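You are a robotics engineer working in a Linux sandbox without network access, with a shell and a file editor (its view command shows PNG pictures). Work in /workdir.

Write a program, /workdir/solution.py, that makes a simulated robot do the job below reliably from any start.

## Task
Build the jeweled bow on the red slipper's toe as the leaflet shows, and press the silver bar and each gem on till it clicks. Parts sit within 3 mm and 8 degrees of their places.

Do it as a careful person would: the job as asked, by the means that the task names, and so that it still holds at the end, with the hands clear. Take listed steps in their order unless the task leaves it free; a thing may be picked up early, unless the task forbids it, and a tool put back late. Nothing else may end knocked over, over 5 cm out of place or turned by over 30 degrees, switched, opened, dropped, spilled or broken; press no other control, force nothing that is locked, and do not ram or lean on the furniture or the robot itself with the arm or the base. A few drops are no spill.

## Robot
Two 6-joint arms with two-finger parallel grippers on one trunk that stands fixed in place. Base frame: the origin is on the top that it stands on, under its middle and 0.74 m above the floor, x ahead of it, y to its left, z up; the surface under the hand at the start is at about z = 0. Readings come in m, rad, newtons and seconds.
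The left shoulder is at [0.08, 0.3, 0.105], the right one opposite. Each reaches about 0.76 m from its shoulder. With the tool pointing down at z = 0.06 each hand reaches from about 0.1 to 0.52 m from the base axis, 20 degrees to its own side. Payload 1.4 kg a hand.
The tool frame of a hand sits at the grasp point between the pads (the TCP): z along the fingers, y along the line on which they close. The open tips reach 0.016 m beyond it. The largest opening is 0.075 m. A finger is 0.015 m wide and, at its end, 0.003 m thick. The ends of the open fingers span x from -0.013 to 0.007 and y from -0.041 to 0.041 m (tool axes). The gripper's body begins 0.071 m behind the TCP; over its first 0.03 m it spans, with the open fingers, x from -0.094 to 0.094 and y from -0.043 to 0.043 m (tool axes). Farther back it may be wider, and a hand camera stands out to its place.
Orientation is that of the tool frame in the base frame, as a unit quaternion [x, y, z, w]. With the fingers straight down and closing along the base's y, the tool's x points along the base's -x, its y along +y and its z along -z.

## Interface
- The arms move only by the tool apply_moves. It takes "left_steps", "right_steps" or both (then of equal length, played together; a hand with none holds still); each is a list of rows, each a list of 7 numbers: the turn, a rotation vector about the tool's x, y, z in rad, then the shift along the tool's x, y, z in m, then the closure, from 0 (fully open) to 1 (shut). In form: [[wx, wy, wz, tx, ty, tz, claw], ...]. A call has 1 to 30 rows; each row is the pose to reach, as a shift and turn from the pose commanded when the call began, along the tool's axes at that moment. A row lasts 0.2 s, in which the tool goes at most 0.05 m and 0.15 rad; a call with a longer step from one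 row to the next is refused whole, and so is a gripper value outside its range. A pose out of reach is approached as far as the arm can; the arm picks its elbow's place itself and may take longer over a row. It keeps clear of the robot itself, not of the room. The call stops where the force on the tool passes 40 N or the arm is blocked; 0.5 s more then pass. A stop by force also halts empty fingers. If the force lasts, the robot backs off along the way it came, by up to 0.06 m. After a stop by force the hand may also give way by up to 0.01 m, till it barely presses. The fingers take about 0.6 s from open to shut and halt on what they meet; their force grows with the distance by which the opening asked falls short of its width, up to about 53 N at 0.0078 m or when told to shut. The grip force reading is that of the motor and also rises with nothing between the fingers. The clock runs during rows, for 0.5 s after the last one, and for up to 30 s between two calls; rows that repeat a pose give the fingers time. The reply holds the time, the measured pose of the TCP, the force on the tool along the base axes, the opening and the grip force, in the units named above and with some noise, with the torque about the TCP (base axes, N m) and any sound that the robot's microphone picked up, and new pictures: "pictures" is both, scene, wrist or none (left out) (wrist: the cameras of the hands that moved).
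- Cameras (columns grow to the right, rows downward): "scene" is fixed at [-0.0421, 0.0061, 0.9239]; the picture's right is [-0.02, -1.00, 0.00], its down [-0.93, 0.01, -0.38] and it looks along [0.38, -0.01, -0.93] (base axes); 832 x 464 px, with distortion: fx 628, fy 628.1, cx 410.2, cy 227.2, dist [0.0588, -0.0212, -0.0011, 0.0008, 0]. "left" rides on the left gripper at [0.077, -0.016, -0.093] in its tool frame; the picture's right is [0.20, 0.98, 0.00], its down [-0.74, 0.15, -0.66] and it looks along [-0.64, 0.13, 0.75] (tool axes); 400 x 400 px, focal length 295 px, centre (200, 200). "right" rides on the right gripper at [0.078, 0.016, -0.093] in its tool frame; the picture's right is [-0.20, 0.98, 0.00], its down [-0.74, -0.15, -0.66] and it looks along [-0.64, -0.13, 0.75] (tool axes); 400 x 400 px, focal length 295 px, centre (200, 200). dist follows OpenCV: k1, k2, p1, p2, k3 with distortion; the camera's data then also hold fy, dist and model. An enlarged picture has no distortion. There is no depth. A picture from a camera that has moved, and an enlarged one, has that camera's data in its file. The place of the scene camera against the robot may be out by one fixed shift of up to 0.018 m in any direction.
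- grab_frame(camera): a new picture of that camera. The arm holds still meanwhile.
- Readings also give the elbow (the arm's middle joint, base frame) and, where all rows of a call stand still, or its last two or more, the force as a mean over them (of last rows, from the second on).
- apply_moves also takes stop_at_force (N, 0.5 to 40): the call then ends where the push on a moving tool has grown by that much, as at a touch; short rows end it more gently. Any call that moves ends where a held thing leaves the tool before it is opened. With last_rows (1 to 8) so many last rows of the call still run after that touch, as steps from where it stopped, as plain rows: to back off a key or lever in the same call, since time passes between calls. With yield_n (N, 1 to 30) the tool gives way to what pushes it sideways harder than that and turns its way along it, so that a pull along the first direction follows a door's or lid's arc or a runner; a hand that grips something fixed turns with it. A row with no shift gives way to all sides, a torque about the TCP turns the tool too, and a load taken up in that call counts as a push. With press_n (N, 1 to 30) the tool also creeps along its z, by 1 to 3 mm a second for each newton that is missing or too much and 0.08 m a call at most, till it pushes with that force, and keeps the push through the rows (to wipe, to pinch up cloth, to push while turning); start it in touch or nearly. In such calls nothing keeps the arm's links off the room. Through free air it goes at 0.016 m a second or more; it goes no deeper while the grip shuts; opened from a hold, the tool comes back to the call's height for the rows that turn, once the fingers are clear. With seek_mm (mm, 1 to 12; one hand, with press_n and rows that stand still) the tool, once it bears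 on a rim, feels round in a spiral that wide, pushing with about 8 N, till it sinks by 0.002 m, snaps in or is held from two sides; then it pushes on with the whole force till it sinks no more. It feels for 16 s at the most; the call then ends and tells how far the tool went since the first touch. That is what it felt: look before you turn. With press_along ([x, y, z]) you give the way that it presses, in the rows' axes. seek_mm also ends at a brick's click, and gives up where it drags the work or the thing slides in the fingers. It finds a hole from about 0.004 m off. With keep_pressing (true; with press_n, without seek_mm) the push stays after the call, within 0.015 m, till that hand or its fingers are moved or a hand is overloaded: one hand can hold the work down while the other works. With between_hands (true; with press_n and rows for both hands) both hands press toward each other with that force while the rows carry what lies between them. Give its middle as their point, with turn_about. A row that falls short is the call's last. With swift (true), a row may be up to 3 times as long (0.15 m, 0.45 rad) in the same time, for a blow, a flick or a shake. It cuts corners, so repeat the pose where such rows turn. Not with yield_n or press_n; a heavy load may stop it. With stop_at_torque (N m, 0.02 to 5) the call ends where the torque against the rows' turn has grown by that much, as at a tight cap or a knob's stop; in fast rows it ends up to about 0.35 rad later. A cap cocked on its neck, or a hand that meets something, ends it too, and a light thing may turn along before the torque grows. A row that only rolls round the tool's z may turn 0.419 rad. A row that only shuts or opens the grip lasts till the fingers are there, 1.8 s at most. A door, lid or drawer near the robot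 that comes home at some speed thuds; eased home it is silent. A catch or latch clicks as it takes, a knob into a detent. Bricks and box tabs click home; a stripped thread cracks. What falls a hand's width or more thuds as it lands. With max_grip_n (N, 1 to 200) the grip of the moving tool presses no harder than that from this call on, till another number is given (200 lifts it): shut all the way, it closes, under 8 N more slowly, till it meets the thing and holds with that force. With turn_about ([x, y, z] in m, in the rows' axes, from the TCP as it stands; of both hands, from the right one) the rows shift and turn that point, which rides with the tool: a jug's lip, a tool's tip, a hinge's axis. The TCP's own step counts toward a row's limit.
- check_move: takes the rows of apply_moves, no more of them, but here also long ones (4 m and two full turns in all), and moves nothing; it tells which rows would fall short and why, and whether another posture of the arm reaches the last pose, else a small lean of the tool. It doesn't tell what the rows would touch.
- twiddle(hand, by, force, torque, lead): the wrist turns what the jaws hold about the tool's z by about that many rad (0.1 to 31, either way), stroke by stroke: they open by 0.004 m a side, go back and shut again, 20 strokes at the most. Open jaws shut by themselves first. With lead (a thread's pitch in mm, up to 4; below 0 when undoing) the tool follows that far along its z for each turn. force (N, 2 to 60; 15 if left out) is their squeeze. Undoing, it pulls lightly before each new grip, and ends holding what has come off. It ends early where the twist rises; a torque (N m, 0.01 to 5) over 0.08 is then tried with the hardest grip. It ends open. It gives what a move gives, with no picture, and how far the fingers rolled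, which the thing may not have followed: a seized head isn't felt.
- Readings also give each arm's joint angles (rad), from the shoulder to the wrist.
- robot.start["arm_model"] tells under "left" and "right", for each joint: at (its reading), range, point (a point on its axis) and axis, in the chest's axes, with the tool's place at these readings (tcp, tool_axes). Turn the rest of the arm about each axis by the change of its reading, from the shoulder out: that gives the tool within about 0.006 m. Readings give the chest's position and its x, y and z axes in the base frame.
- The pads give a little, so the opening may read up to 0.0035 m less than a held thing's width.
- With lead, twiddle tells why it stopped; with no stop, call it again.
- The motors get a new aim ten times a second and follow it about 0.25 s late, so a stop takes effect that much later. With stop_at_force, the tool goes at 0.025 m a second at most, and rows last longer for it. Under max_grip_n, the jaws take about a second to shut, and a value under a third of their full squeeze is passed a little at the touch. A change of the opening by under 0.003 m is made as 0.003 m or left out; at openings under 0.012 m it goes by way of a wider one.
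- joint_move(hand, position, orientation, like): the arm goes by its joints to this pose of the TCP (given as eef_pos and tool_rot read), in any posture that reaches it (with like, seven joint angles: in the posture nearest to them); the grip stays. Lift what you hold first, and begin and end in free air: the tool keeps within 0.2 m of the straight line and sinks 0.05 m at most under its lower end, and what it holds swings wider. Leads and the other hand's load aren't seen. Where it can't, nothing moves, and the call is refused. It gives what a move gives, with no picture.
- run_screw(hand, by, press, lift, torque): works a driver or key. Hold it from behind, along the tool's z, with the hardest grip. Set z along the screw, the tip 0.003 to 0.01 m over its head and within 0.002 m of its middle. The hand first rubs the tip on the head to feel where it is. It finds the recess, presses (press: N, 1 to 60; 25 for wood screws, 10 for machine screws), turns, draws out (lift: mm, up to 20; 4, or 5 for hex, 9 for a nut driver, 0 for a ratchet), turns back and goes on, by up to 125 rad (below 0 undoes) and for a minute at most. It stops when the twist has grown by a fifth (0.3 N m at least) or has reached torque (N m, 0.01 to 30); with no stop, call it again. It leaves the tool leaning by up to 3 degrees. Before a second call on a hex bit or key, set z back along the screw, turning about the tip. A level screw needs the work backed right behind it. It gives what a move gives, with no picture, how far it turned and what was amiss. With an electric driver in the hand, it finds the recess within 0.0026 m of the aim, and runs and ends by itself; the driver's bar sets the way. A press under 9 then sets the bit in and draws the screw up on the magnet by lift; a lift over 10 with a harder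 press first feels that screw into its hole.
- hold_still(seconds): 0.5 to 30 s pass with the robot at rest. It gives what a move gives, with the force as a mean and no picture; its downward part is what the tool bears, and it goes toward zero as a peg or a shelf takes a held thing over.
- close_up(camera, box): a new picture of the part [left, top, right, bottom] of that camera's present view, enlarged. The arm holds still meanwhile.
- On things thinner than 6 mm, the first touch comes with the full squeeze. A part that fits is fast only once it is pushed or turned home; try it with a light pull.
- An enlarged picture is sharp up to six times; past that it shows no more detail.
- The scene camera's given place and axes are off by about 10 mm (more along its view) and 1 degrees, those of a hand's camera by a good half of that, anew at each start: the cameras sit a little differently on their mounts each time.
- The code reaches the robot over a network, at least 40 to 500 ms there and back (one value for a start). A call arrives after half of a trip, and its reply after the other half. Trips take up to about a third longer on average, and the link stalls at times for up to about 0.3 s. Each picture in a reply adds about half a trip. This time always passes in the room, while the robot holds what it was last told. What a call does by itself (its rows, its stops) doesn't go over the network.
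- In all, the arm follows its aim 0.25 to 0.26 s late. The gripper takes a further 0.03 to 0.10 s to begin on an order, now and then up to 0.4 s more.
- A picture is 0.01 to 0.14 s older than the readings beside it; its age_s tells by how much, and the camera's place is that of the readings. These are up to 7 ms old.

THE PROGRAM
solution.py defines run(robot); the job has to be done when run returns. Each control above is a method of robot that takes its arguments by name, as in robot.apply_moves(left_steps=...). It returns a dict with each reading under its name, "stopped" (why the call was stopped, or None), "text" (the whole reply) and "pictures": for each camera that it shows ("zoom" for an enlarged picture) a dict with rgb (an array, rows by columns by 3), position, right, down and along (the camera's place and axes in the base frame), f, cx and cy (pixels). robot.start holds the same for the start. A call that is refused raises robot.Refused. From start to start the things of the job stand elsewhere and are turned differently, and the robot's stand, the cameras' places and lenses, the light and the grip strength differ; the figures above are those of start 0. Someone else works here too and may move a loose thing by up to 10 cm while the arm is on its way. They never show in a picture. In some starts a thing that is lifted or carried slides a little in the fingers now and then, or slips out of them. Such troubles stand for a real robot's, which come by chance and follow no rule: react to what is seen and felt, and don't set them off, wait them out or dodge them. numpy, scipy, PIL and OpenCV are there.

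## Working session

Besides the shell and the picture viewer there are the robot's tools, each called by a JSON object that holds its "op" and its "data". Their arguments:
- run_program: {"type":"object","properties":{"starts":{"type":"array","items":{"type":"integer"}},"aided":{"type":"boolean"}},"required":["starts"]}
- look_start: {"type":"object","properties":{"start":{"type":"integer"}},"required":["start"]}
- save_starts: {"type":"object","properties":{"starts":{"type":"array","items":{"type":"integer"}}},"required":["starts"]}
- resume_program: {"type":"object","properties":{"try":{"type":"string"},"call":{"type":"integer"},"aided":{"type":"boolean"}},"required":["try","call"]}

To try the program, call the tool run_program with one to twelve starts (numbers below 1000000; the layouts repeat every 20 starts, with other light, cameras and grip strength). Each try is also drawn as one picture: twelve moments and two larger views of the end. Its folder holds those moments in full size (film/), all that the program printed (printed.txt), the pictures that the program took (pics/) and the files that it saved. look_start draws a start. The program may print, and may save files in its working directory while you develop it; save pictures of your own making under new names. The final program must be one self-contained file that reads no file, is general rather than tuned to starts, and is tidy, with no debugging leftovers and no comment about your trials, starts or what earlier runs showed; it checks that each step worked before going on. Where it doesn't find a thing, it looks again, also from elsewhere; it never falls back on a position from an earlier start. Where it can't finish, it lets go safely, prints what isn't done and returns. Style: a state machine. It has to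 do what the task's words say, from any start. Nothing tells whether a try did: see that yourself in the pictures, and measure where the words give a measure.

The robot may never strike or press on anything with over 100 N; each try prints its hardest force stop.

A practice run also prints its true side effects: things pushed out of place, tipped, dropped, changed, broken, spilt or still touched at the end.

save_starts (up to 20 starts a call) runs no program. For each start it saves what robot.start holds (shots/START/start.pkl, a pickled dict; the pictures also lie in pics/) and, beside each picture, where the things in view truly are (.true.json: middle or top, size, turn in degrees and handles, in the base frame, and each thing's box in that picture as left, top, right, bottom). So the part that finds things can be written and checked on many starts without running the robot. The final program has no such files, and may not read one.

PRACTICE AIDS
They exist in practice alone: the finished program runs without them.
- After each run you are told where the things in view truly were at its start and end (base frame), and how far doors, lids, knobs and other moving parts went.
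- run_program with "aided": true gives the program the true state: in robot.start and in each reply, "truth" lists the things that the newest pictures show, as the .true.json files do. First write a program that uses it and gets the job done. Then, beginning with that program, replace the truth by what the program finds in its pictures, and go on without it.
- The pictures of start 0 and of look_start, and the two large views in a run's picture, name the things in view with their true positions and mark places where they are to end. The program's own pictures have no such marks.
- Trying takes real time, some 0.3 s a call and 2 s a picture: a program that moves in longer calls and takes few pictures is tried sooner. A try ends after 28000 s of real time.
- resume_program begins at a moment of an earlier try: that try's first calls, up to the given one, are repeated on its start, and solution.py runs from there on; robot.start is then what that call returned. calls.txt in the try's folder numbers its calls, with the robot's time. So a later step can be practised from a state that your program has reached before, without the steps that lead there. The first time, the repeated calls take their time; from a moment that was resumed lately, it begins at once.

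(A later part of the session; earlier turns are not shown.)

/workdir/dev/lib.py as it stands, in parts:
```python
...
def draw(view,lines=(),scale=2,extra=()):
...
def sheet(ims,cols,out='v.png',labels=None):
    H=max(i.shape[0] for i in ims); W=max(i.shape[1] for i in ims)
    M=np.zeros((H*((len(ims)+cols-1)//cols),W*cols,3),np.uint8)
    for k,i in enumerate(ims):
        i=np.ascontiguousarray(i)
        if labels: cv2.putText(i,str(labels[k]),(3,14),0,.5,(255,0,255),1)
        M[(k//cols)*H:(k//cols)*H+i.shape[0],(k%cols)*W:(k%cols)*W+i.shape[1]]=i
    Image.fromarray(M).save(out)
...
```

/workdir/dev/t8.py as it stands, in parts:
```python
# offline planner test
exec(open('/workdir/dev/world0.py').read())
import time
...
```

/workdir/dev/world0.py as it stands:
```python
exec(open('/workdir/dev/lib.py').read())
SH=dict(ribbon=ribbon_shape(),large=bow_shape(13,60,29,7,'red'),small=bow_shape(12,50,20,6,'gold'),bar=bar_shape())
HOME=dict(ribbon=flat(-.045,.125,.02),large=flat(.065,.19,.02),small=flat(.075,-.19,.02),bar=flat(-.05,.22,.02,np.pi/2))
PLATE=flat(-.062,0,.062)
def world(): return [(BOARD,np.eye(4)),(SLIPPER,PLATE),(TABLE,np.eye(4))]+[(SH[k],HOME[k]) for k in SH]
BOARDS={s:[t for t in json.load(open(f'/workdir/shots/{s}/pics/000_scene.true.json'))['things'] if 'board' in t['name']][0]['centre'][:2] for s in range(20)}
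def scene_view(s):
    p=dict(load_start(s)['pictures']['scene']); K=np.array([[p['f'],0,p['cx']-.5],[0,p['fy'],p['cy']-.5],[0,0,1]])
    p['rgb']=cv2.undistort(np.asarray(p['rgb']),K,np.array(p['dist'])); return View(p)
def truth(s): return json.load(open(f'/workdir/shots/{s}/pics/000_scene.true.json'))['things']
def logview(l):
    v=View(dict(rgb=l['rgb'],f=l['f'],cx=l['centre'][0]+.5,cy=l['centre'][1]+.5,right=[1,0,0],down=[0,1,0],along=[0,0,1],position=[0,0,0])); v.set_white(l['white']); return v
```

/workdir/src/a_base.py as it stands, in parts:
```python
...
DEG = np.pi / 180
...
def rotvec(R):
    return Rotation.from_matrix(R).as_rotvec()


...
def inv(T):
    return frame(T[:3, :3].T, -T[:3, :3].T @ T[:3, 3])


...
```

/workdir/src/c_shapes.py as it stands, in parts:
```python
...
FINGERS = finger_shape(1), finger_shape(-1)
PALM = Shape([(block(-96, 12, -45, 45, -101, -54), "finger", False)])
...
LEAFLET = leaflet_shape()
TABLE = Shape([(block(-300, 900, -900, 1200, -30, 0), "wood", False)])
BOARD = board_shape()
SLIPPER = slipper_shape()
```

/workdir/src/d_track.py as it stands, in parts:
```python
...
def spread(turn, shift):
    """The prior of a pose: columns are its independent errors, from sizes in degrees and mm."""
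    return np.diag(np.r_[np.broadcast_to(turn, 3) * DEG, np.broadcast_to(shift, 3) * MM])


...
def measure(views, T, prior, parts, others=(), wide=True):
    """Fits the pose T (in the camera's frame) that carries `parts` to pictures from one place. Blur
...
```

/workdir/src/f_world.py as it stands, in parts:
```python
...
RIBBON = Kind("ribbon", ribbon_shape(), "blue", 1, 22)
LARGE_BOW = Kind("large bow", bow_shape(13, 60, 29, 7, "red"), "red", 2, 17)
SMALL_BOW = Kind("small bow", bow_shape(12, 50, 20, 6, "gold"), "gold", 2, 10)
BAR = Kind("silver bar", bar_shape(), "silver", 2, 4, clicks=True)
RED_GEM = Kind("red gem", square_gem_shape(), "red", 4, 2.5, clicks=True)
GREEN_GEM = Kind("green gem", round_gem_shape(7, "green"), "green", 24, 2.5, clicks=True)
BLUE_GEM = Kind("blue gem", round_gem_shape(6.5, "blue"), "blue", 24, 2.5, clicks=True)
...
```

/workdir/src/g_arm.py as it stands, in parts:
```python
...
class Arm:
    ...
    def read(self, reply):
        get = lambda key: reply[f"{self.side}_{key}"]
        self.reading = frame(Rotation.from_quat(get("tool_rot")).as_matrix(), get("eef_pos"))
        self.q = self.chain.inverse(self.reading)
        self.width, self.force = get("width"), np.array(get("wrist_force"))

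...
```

```bash
cd /workdir
cat > dev/ml.py <<'EOF'
# re-run logged measurements
exec(open('/workdir/dev/world0.py').read())
np.set_printoptions(precision=2)
SHAPES=dict(BOARD=BOARD,TABLE=TABLE,SLIPPER=SLIPPER,LEAFLET=LEAFLET,PALM=PALM,F0=FINGERS[0],F1=FINGERS[1],RIBBON=RIBBON.shape,LARGE_BOW=LARGE_BOW.shape,SMALL_BOW=SMALL_BOW.shape,BAR=BAR.shape,RED_GEM=RED_GEM.shape,GREEN_GEM=GREEN_GEM.shape,BLUE_GEM=BLUE_GEM.shape)
def load_meas(d):
    M=pickle.load(open(d+'/meas.pkl','rb'))
    for m in M.values():
        m['views']=[logview(v) for v in m['views']]; m['names']=[n for n,_ in m['parts']]; m['onames']=[n for n,_ in m['others']]
        for k in ('parts','others'): m[k]=[(SHAPES[n],T) for n,T in m[k]]
    return M
def dv(A,B): return np.r_[(A[:3,3]-B[:3,3])*1e3,rotvec(A[:3,:3]@B[:3,:3].T)/DEG]
def alone(m,name,prior):
    k=m['names'].index(name); s,P=m['parts'][k]; T=m['out']@P
    others=m['others']+[(s2,m['out']@P2) for j,(s2,P2) in enumerate(m['parts']) if j!=k]
    f=measure(m['views'],T,prior,[(s,np.eye(4))],others); return f,dv(inv(m['out'])@f.T,P)
EOF
cat > dev/t9.py <<'EOF'
exec(open('/workdir/dev/ml.py').read())
M=load_meas('runs/013_start9'); ims=[]
for n in (11,20,29,38,45,47,54,56):
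    m=M[n]
    for name in m['names'][1:]:
        f,d=alone(m,name,spread((1.5,3,2) if name=='RIBBON' else (.5,.5,2),(1.2,1.2,.3)))
        print(n,name,'%.2f %d'%(f.share,f.points),d)
        if (name=='BAR' and n in(38,45,54)) or (n,name) in ((11,'RIBBON'),(20,'LARGE_BOW'),(29,'SMALL_BOW')): ims.append(draw(m['views'][0],f.outlines,2)[:, 130:670] if name!='RIBBON' else draw(m['views'][0],f.outlines,2)[:,200:740])
sheet(ims,3)
EOF
python3 dev/t9.py; ls runs/013_start9/pics/*.png | wc -l
```

```text
11 RIBBON 0.70 175 [ 0.91 -0.03  0.07 -1.31 -8.48  0.11]
20 RIBBON 0.52 114 [-0.44  0.19 -0.2   3.14 -4.58 -2.36]
20 LARGE_BOW 0.97 204 [-0.03 -0.25 -0.01  0.13 -0.08  0.04]
29 RIBBON 0.77 192 [ 0.21 -1.41 -0.16  0.2  -1.22 -0.35]
29 LARGE_BOW 0.79 138 [-0.28 -0.6  -0.09  0.27  0.11 -0.56]
29 SMALL_BOW 0.87 218 [ 0.06 -0.04 -0.01 -0.    0.01  0.08]
38 RIBBON 0.75 182 [ 0.33 -0.65 -0.23  0.38 -1.6  -0.2 ]
38 LARGE_BOW 0.93 101 [-0.22  0.02 -0.19  0.26  0.3  -0.25]
38 SMALL_BOW 0.58 144 [-0.33  0.03  0.16  0.15  0.06 -0.04]
38 BAR 0.94 236 [ 0.11 -1.26 -0.14  0.03  0.06  0.08]
45 RIBBON 0.68 169 [ 0.26 -0.71 -0.23  0.31 -1.72 -0.13]
45 LARGE_BOW 0.69 130 [-0.31  0.1  -0.04  0.29 -0.3  -0.21]
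45 SMALL_BOW 0.51 127 [-0.29 -0.26  0.13 -0.08  0.2   0.06]
45 BAR 0.95 193 [ 0.09 -1.16 -0.02 -0.3  -0.02  0.07]
47 RIBBON 0.64 156 [ 0.08 -0.62 -0.23  0.15 -1.57 -0.31]
47 LARGE_BOW 0.85 109 [-0.24  0.03 -0.1   0.22  0.25 -0.21]
47 SMALL_BOW 0.58 146 [-0.28 -0.14  0.17  0.06  0.28 -0.12]
47 BAR 0.87 217 [ 0.22 -0.77 -0.   -0.16 -0.07  0.36]
47 RED_GEM 0.95 42 [ 0.08 -0.62  0.11 -0.01  0.04 -0.09]
54 RIBBON 0.91 190 [ 0.64 -0.55 -0.04  0.35 -0.55 -0.27]
54 LARGE_BOW 0.74 84 [-0.01 -0.4  -0.26 -0.45 -1.17 -0.21]
54 SMALL_BOW 0.89 174 [-0.17  0.1   0.09  0.27  0.04 -0.36]
54 BAR 0.93 167 [-0.01 -1.98  0.01  0.55  0.23  0.11]
54 RED_GEM 0.90 37 [-0.97 -0.64  0.03  0.    0.01 -0.67]
56 RIBBON 0.85 177 [ 0.67 -0.68 -0.12  0.39 -1.08 -0.4 ]
56 LARGE_BOW 0.81 39 [ 0.15  0.02 -0.17  0.65  0.38 -0.55]
56 SMALL_BOW 0.83 188 [-0.06  0.06 -0.03  0.16 -0.13 -0.15]
56 BAR 0.89 181 [-0.01 -1.87  0.02  0.96  0.14  0.16]
56 RED_GEM 0.79 30 [ 0.42 -0.19  0.06  0.    0.09 -0.52]
56 GREEN_GEM 0.66 43 [ 0.31 -2.14  0.11 -0.04  0.47 -1.33]
87
```

View /workdir/v.png

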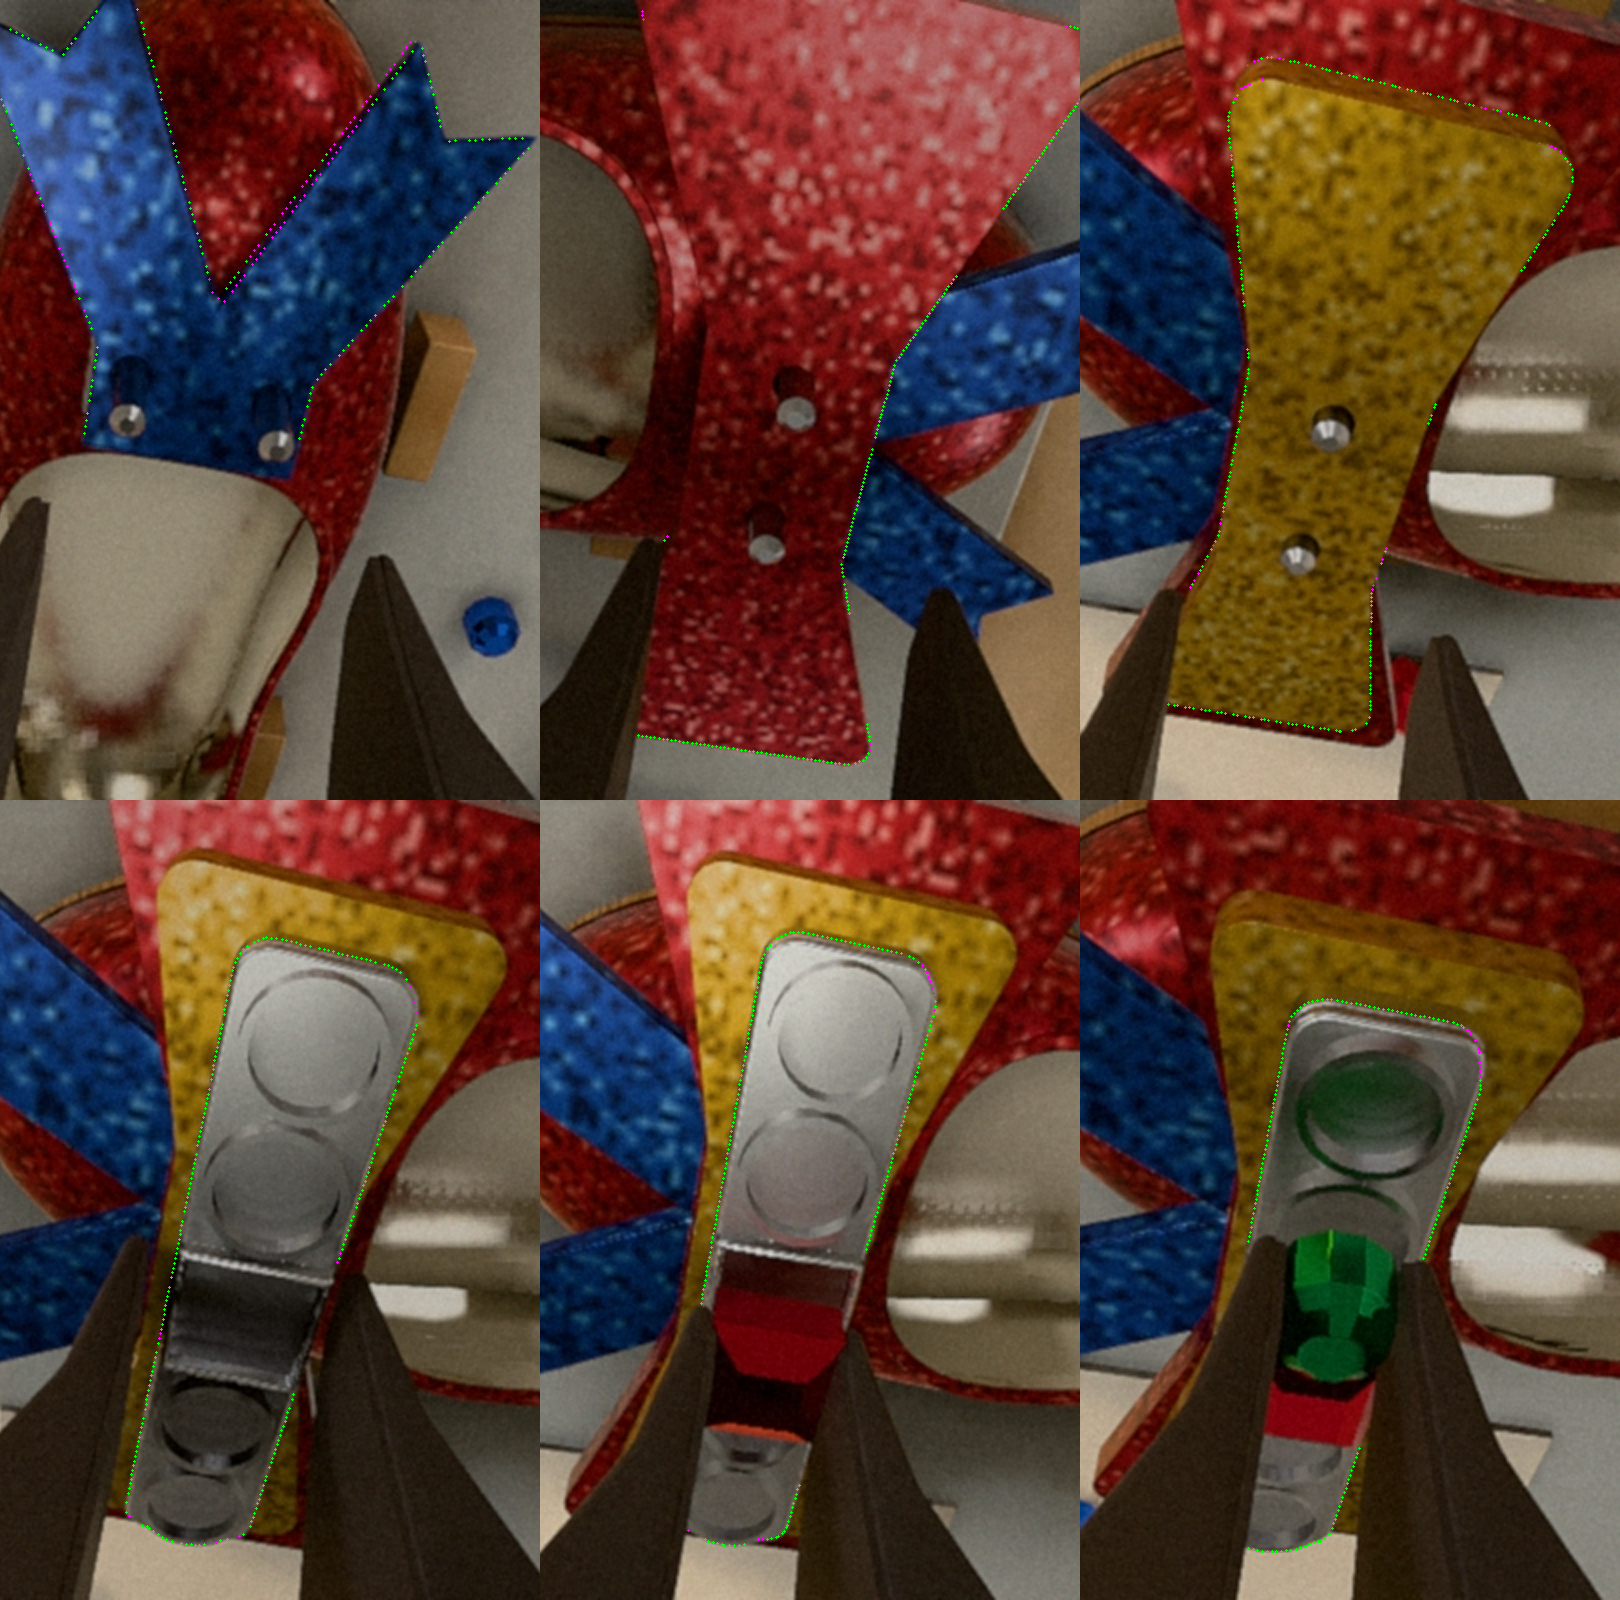

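```bash
cd /workdir && wc -l src/*.py dev/*.py && ls runs | tail -20
```

```text
    92 src/a_base.py
    83 src/b_kin.py
   181 src/c_shapes.py
   250 src/d_track.py
    83 src/e_find.py
    90 src/f_world.py
   338 src/g_arm.py
   158 src/h_see.py
   214 src/i_plan.py
   206 src/j_job.py
    17 dev/bar1.py
    44 dev/cal.py
    14 dev/colors.py
    29 dev/cv.py
    19 dev/exp1.py
    39 dev/exp2.py
    23 dev/exp3.py
    42 dev/exp4.py
    24 dev/exp5.py
    17 dev/exp6.py
    32 dev/exp_common.py
    24 dev/fing.py
    12 dev/fing2.py
    35 dev/fing3.py
    25 dev/gem1.py
    73 dev/geo.py
     8 dev/geo2.py
    48 dev/geo3.py
   100 dev/hook.py
    21 dev/jl.py
    36 dev/lib.py
    15 dev/ml.py
    19 dev/r1.py
     6 dev/r2.py
    20 dev/t2.py
    23 dev/t3.py
    43 dev/t4.py
    13 dev/t5.py
    15 dev/t6.py
    11 dev/t7.py
    39 dev/t8.py
     9 dev/t9.py
    12 dev/world0.py
  2602 total
002_start1
003_start0
003_start2
004_start0
005_start0
005_start12
005_start6
005_start7
006_start0
006_start9
007_start12
008_start9
009_start1
010_start9
011_start9
012_start9
013_start9
014_start14
014_start9
```

```bash
cd /workdir && cat src/a_base.py src/b_kin.py src/c_shapes.py
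```

```text
import numpy as np
import cv2
from scipy.spatial import ConvexHull
from scipy.spatial.transform import Rotation

MM = 1e-3
DEG = np.pi / 180
UP = np.array([0.0, 0.0, 1.0])


# ---------------------------------------------------------------- rigid motions

def unit(v):
    v = np.asarray(v, float)
    return v / np.maximum(np.linalg.norm(v, axis=-1, keepdims=True), 1e-12)


def wrap(a, period=2 * np.pi):
    return (a + period / 2) % period - period / 2


def rot(v):
    return Rotation.from_rotvec(np.array(v, float)).as_matrix()


def rotvec(R):
    return Rotation.from_matrix(R).as_rotvec()


def frame(R=None, p=(0, 0, 0)):
    T = np.eye(4)
    if R is not None:
        T[:3, :3] = R
    T[:3, 3] = p
    return T


def flat(x, y, z=0.0, yaw=0.0):
    return frame(rot([0, 0, yaw]), (x, y, z))


def inv(T):
    return frame(T[:3, :3].T, -T[:3, :3].T @ T[:3, 3])


def carry(T, X):
    return np.asarray(X) @ T[:3, :3].T + T[:3, 3]


def shifted(T, d):
    return frame(T[:3, :3], T[:3, 3] + d)


def step(x):
    """The motion with rotation vector x[:3] and shift x[3:]."""
    return frame(rot(x[:3]), x[3:])


def unstep(T):
    return np.r_[rotvec(T[:3, :3]), T[:3, 3]]


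def adjoint(T):
    """Takes a small step in the axes of T into the axes in which T is given."""
    A = np.kron(np.eye(2), T[:3, :3])
    A[3:, :3] = np.cross(T[:3, 3], T[:3, :3].T).T
    return A


def between(A, B, s):
    R = A[:3, :3] @ rot(s * rotvec(A[:3, :3].T @ B[:3, :3]))
    return frame(R, A[:3, 3] + s * (B[:3, 3] - A[:3, 3]))


def apart(A, B):
    """Distance and angle between two poses."""
    x = unstep(inv(A) @ B)
    return np.linalg.norm(x[3:]), np.linalg.norm(x[:3])


def grid(*axes):
    """Every combination of the values on these axes, one in a row."""
    return np.stack(np.meshgrid(*axes, indexing="ij"), -1).reshape(-1, len(axes))


def yaw_of(T):
    return np.arctan2(T[1, 0], T[0, 0])


def tilt_of(T):
    return np.arccos(np.clip(T[2, 2], -1, 1))


# ---------------------------------------------------------------- kinematics

JOINTS = [0, 1, 3, 4, 5, 6]


class Chain:
    """One arm: base swivel, three pitch joints, wrist swing and wrist roll."""

    def __init__(self, start, side):
        model = start["arm_model"][side]
        chest = frame(np.array(start["chest axes"], float).T, start["chest position"])
        self.at = np.array(model["at"])[JOINTS]
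        self.range = np.array(model["range"])[JOINTS]
        self.point = carry(chest, np.array(model["point"])[JOINTS])
        self.axis = unit(np.array(model["axis"])[JOINTS] @ chest[:3, :3].T)
        self.home = chest @ frame(rot(rotvec(np.array(model["tool_axes"]).T)), model["tcp"])
        p, a = self.point, self.axis
        self.base = p[0]
        along = np.linalg.lstsq(np.c_[a[4], -a[5]], p[5] - p[4], rcond=None)[0]
        wrist = p[4] + along[0] * a[4]
        self.wrist = carry(inv(self.home), wrist)
        out = unit((wrist - self.base) * [1, 1, 0])
        plane = [np.array([(x - self.base) @ out, x[2]]) for x in (p[1], p[2], p[3], wrist)]
        self.shoulder = plane[0]
        self.links = np.linalg.norm(np.diff(plane, axis=0), axis=1)
        self.zero = self._angles(self.home[None])[0]
        probe = np.array([self.forward(self.at + d) for d in 0.01 * np.eye(6)])
        self.sign = np.sign(np.diag(self._angles(probe) - self.zero))

    def frames(self, q):
        """How each link has moved from the model's posture."""
        T, out = np.eye(4), []
        for R, p in zip(rot(self.axis * (q - self.at)[:, None]), self.point):
            T = T @ frame(R, p - R @ p)
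            out.append(T)
        return out

    def forward(self, q):
        return self.frames(q)[-1] @ self.home

    def axes(self, q):
        moved = self.frames(q)
        return (np.array([T[:3, :3] @ a for T, a in zip(moved, self.axis)]),
                np.array([carry(T, p) for T, p in zip(moved, self.point)]))

    def jacobian(self, q, at):
        """Turn (rows 0 to 2) and shift of the point `at` for each joint, in base axes."""
        a, p = self.axes(q)
        return np.vstack([a.T, np.cross(a, at - p).T])

    def _angles(self, T):
        x, z = T[:, :3, 0], T[:, :3, 2]
        wrist = T[:, :3, :3] @ self.wrist + T[:, :3, 3]
        out = unit((wrist - self.base) * [1, 1, 0])
        side = np.cross(UP, out)
        swing = np.sum(z * side, 1)
        link = unit(z - swing[:, None] * side)
        ahead = np.cross(side, link)
        roll = np.arctan2(np.sum(np.cross(ahead, x) * z, 1), np.sum(ahead * x, 1))
        upper, fore, last = self.links
        r = np.sum((wrist - last * link - self.base) * out, 1) - self.shoulder[0]
        h = wrist[:, 2] - last * link[:, 2] - self.shoulder[1]
        with np.errstate(invalid="ignore"):
            bend = np.arccos((r * r + h * h - upper ** 2 - fore ** 2) / (2 * upper * fore))
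        first = np.arctan2(r, h) - np.arctan2(fore * np.sin(bend), upper + fore * np.cos(bend))
        third = np.arctan2(np.sum(link * out, 1), link[:, 2]) % (2 * np.pi)
        return np.c_[np.arctan2(out[:, 1], out[:, 0]), first, bend, third - first - bend,
                     np.arcsin(np.clip(swing, -1, 1)), roll]

    def inverse(self, T):
        """Joint angles (elbow up) for one pose or a stack of poses; nan out of reach."""
        T = np.asarray(T)
        q = self.at + self.sign * (self._angles(T.reshape(-1, 4, 4)) - self.zero)
        return q.reshape(T.shape[:-2] + (6,))

    def margin(self, T):
        """How far the nearest joint is from its stop at these poses; negative out of reach."""
        q = self.inverse(T)
        room = np.minimum(q - self.range[:, 0], self.range[:, 1] - q)
        room[..., 2] -= 0.3
        return np.nan_to_num(room.min(-1), nan=-1.0)


# ---------------------------------------------------------------- shapes

# Shares of red, green and blue in each surface, with the board's grey as white.
TINTS = {
    "board": (0.333, 0.333, 0.333), "pad": (0.354, 0.333, 0.313), "wood": (0.44, 0.33, 0.23),
    "silver": (0.34, 0.328, 0.332), "paper": (0.35, 0.33, 0.32), "finger": (0.34, 0.33, 0.33),
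    "red": (0.69, 0.16, 0.15), "gold": (0.556, 0.403, 0.041), "blue": (0.09, 0.29, 0.62),
    "green": (0.06, 0.68, 0.26), "other": (0.333, 0.333, 0.333),
}
PAINT = {name: i for i, name in enumerate(TINTS)}
TINT = np.array(list(TINTS.values()))


class Shape:
    """Convex pieces, each given as (corners in mm, paint) or (corners, paint, False) if its
    outline is too rough to be measured. `gloss` is the height in mm of side faces that mirror
    their background when they are seen aslant."""

    def __init__(self, pieces, gloss=0):
        self.gloss = gloss * MM
        planes, ends, faces, owner, self.first, self.corners = [], [], [], [], [], []
        for k, piece in enumerate(pieces):
            X = np.asarray(piece[0], float) * MM
            hull = ConvexHull(X)
            keep = np.unique(np.round(hull.equations * [1, 1, 1, 1e3], 3), axis=0, return_index=True)[1]
            self.first.append(len(planes))
            self.corners.append(X[hull.vertices])
            planes.extend(hull.equations[keep])
            for i, others in enumerate(hull.neighbors if len(piece) == 2 else []):
                for c, j in enumerate(others):
                    n, m = hull.equations[i, :3], hull.equations[j, :3]
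                    if j > i and n @ m < 0.9999:
                        a, b = X[np.delete(hull.simplices[i], c)]
                        cuts = np.linspace(a, b, int(np.linalg.norm(b - a) / 0.012) + 2)
                        for pair in zip(cuts, cuts[1:]):
                            ends.append(pair)
                            faces.append((n, m))
                            owner.append(k)
        self.planes = np.array(planes)
        self.paint = np.array([PAINT[piece[1]] for piece in pieces])
        self.ends = np.array(ends).reshape(-1, 2, 3)
        self.faces = np.array(faces).reshape(-1, 2, 3)
        self.owner = np.array(owner, int)
        self.points = np.vstack(self.corners)
        self.low, self.high = self.points.min(0), self.points.max(0)
        self.middle = (self.low + self.high) / 2

    def cast(self, eye, rays):
        """Where each ray first meets the shape (in ray lengths) and the paint there."""
        gap = self.planes[:, :3] @ eye + self.planes[:, 3]
        rate = rays @ self.planes[:, :3].T
        t = -gap / np.where(np.abs(rate) < 1e-12, 1e-12, rate)
        enter = np.maximum.reduceat(np.where(rate <= -1e-12, t, 0.0), self.first, axis=1)
        leave = np.minimum.reduceat(np.where(rate > -1e-12, t, np.inf), self.first, axis=1)
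        enter[enter >= leave] = np.inf
        return enter.min(1), self.paint[enter.argmin(1)]

    def distance(self, X):
        """A lower bound on how far each point is from the shape; negative inside."""
        out = np.maximum(self.low - X, X - self.high).max(1)
        near = out < 0.04
        gaps = X[near] @ self.planes[:, :3].T + self.planes[:, 3]
        out[near] = np.maximum(out[near], np.maximum.reduceat(gaps, self.first, axis=1).min(1))
        return out


def prism(outline, low, high):
    return [(x, y, z) for x, y in outline for z in (low, high)]


def block(x0, x1, y0, y1, z0, z1):
    return prism([(x0, y0), (x1, y0), (x1, y1), (x0, y1)], z0, z1)


def ring(x, y, radius, z, sides=20):
    a = np.arange(sides) * 2 * np.pi / sides
    return [(x + radius * c, y + radius * s, z) for c, s in zip(np.cos(a), np.sin(a))]


def mirrored(points):
    return [(p[0], -p[1], *p[2:]) for p in points]


def rounded(outline, radii):
    """A convex outline with its corners rounded."""
    P, out = np.array(outline, float), []
    for before, p, after, r in zip(np.roll(P, 1, 0), P, np.roll(P, -1, 0), radii):
        u, v = unit(before - p), unit(after - p)
        centre = p + unit(u + v) * r / np.sqrt((1 - u @ v) / 2)
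        a, b = (p + w * ((centre - p) @ w) - centre for w in (u, v))
        out += [centre + r * unit(a + s * (b - a)) for s in np.linspace(0, 1, 5)] if r else [p]
    return out


def bow_shape(waist, length, width, thickness, paint):
    wing = prism(rounded([(waist, 17), (width, length), (-width, length), (-waist, 17)], [0, 4, 4, 0]),
                 0, thickness)
    return Shape([(block(-waist, waist, -17, 17, 0, thickness), paint), (wing, paint), (mirrored(wing), paint)],
                 gloss=thickness)


def ribbon_shape():
    halves = [prism(o, 0, 5) for o in ([(-4, 0), (-4, 17), (-44, 40), (-41, 27), (-12, 2)],
                                       [(-4, 0), (-4, 5), (-41, 27), (-52, 20), (-12, 0)])]
    pieces = [block(-4, 12, -17, 17, 0, 5)] + halves + [mirrored(h) for h in halves]
    return Shape([(p, "blue") for p in pieces], gloss=5)


def bar_shape():
    base = prism(rounded([(10, 45.7), (-10, 45.7), (-10, -45.7), (10, -45.7)], [4] * 4), 0, 5.3)
    pieces = [base, block(-9.6, 9.6, -9.6, 9.6, 5.3, 8)]
    for y, r in ((19.4, 8.6), (37.2, 8.1)):
        pieces += [ring(0, s * y, r, 5.3) + ring(0, s * y, r, 8) for s in (1, -1)]
    return Shape([(p, "silver") for p in pieces])


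def round_gem_shape(r, paint):
    levels = [(r - 1.3, 0), (r, 1.3), (r, 8.5), (0.82 * r, 10.9), (0.5 * r, 12.5)]
    return Shape([(sum((ring(0, 0, a, z, 12) for a, z in levels), []), paint)])


def square_gem_shape():
    levels = [(6.7, 0), (8, 1.3), (8, 8.5), (6.6, 10.9), (4, 12.5)]
    return Shape([(sum((block(-a, a, -a, a, z, z) for a, z in levels), []), "red")])


def board_shape():
    blocks = [block(-61.8, -32.2, 44.8, 54.4, 12, 27.9), block(45.5, 84.8, 33.7, 43.4, 12, 27.9)]
    pieces = [(block(-119.75, 119.75, -279.75, 279.75, 11.2, 11.6), "board"),
              (block(-119.75, 119.75, -279.75, 279.75, 0, 11.2), "wood", False),
              (block(-104.7, 4.7, -254.7, -95.3, 14.7, 14.9), "pad"),
              (block(-104.5, 4.5, -254.5, -95.5, 11.6, 14.7), "board", False)]
    return Shape(pieces + [(b, "wood") for b in blocks + [mirrored(b) for b in blocks]])


def slipper_shape():
    """In the frame of the plate's top, midway between the pins."""
    def vamp(x, half, top):
        return [(x, s * half * a, z) for s in (1, -1)
                for a, z in ((1, -50), (1, (top - 50) / 2), (0.8, top - 0.2 * (top + 50)), (0.35, top))]

    def walls(x, half, top):
        return block(x, x, -half, half, -50, top)

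    toe = vamp(-51, 6, -35) + vamp(-43, 19, -26) + vamp(-26, 30, -16) + vamp(-6, 38, -8) + vamp(18, 41, -4)
    waist = vamp(18, 41, -4) + walls(45, 37, -6) + walls(100, 32, -3)
    heel = walls(100, 32, -3) + walls(140, 27, 11) + walls(163, 19, 15) + walls(176, 7, 16)
    pins = [ring(0, y, 2.5, 0) + ring(0, y, 2.5, 20.5) + ring(0, y, 1.2, 22) for y in (11, -11)]
    return Shape([(toe, "red", False), (waist, "other", False), (heel, "other", False),
                  (block(-10.8, 10.8, -18, 18, -14, -0.3), "silver")] + [(p, "silver") for p in pins])


def leaflet_shape():
    """In the frame of the middle of its lower edge; it leans back along x."""
    side = [(0, 2), (3, 0), (186.5, 262.5), (183.5, 264.5)]
    return Shape([([(x, y, z) for x, z in side for y in (-210, 210)], "paper")])


def finger_shape(side):
    """In the tool's axes, with its pad at y = 0 and its back toward `side`."""
    cuts = [block(a, b, side * inner, side * outer, z, z) for z, a, b, inner, outer in (
        (16, -5.6, 5.4, 0, 2.8), (2.3, -17.7, 5.5, 0, 5.2), (-11.2, -29.4, 5.5, 0.76, 7.6),
        (-45, -59.7, 7.2, 2.8, 20), (-53, -94, 9, 2.8, 25), (-64, -94, 9, 2.8, 25))]
    pieces = [(a + b, "finger") for a, b in zip(cuts, cuts[1:])]
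    return Shape(pieces[:3] + [piece + (False,) for piece in pieces[3:]])


def hand_parts(width):
    return [(FINGERS[0], flat(0, width / 2)), (FINGERS[1], flat(0, -width / 2)), (PALM, np.eye(4))]


FINGERS = finger_shape(1), finger_shape(-1)
PALM = Shape([(block(-96, 12, -45, 45, -101, -54), "finger", False)])
HOLDERS = Shape([(block(*sides, 12, 20), "wood") for sides in (
    (-80, -30, 95, 155), (45, 85, 150, 230), (60, 90, -225, -155), (-85, -15, 210, 230))])
LEAFLET = leaflet_shape()
TABLE = Shape([(block(-300, 900, -900, 1200, -30, 0), "wood", False)])
BOARD = board_shape()
SLIPPER = slipper_shape()
```

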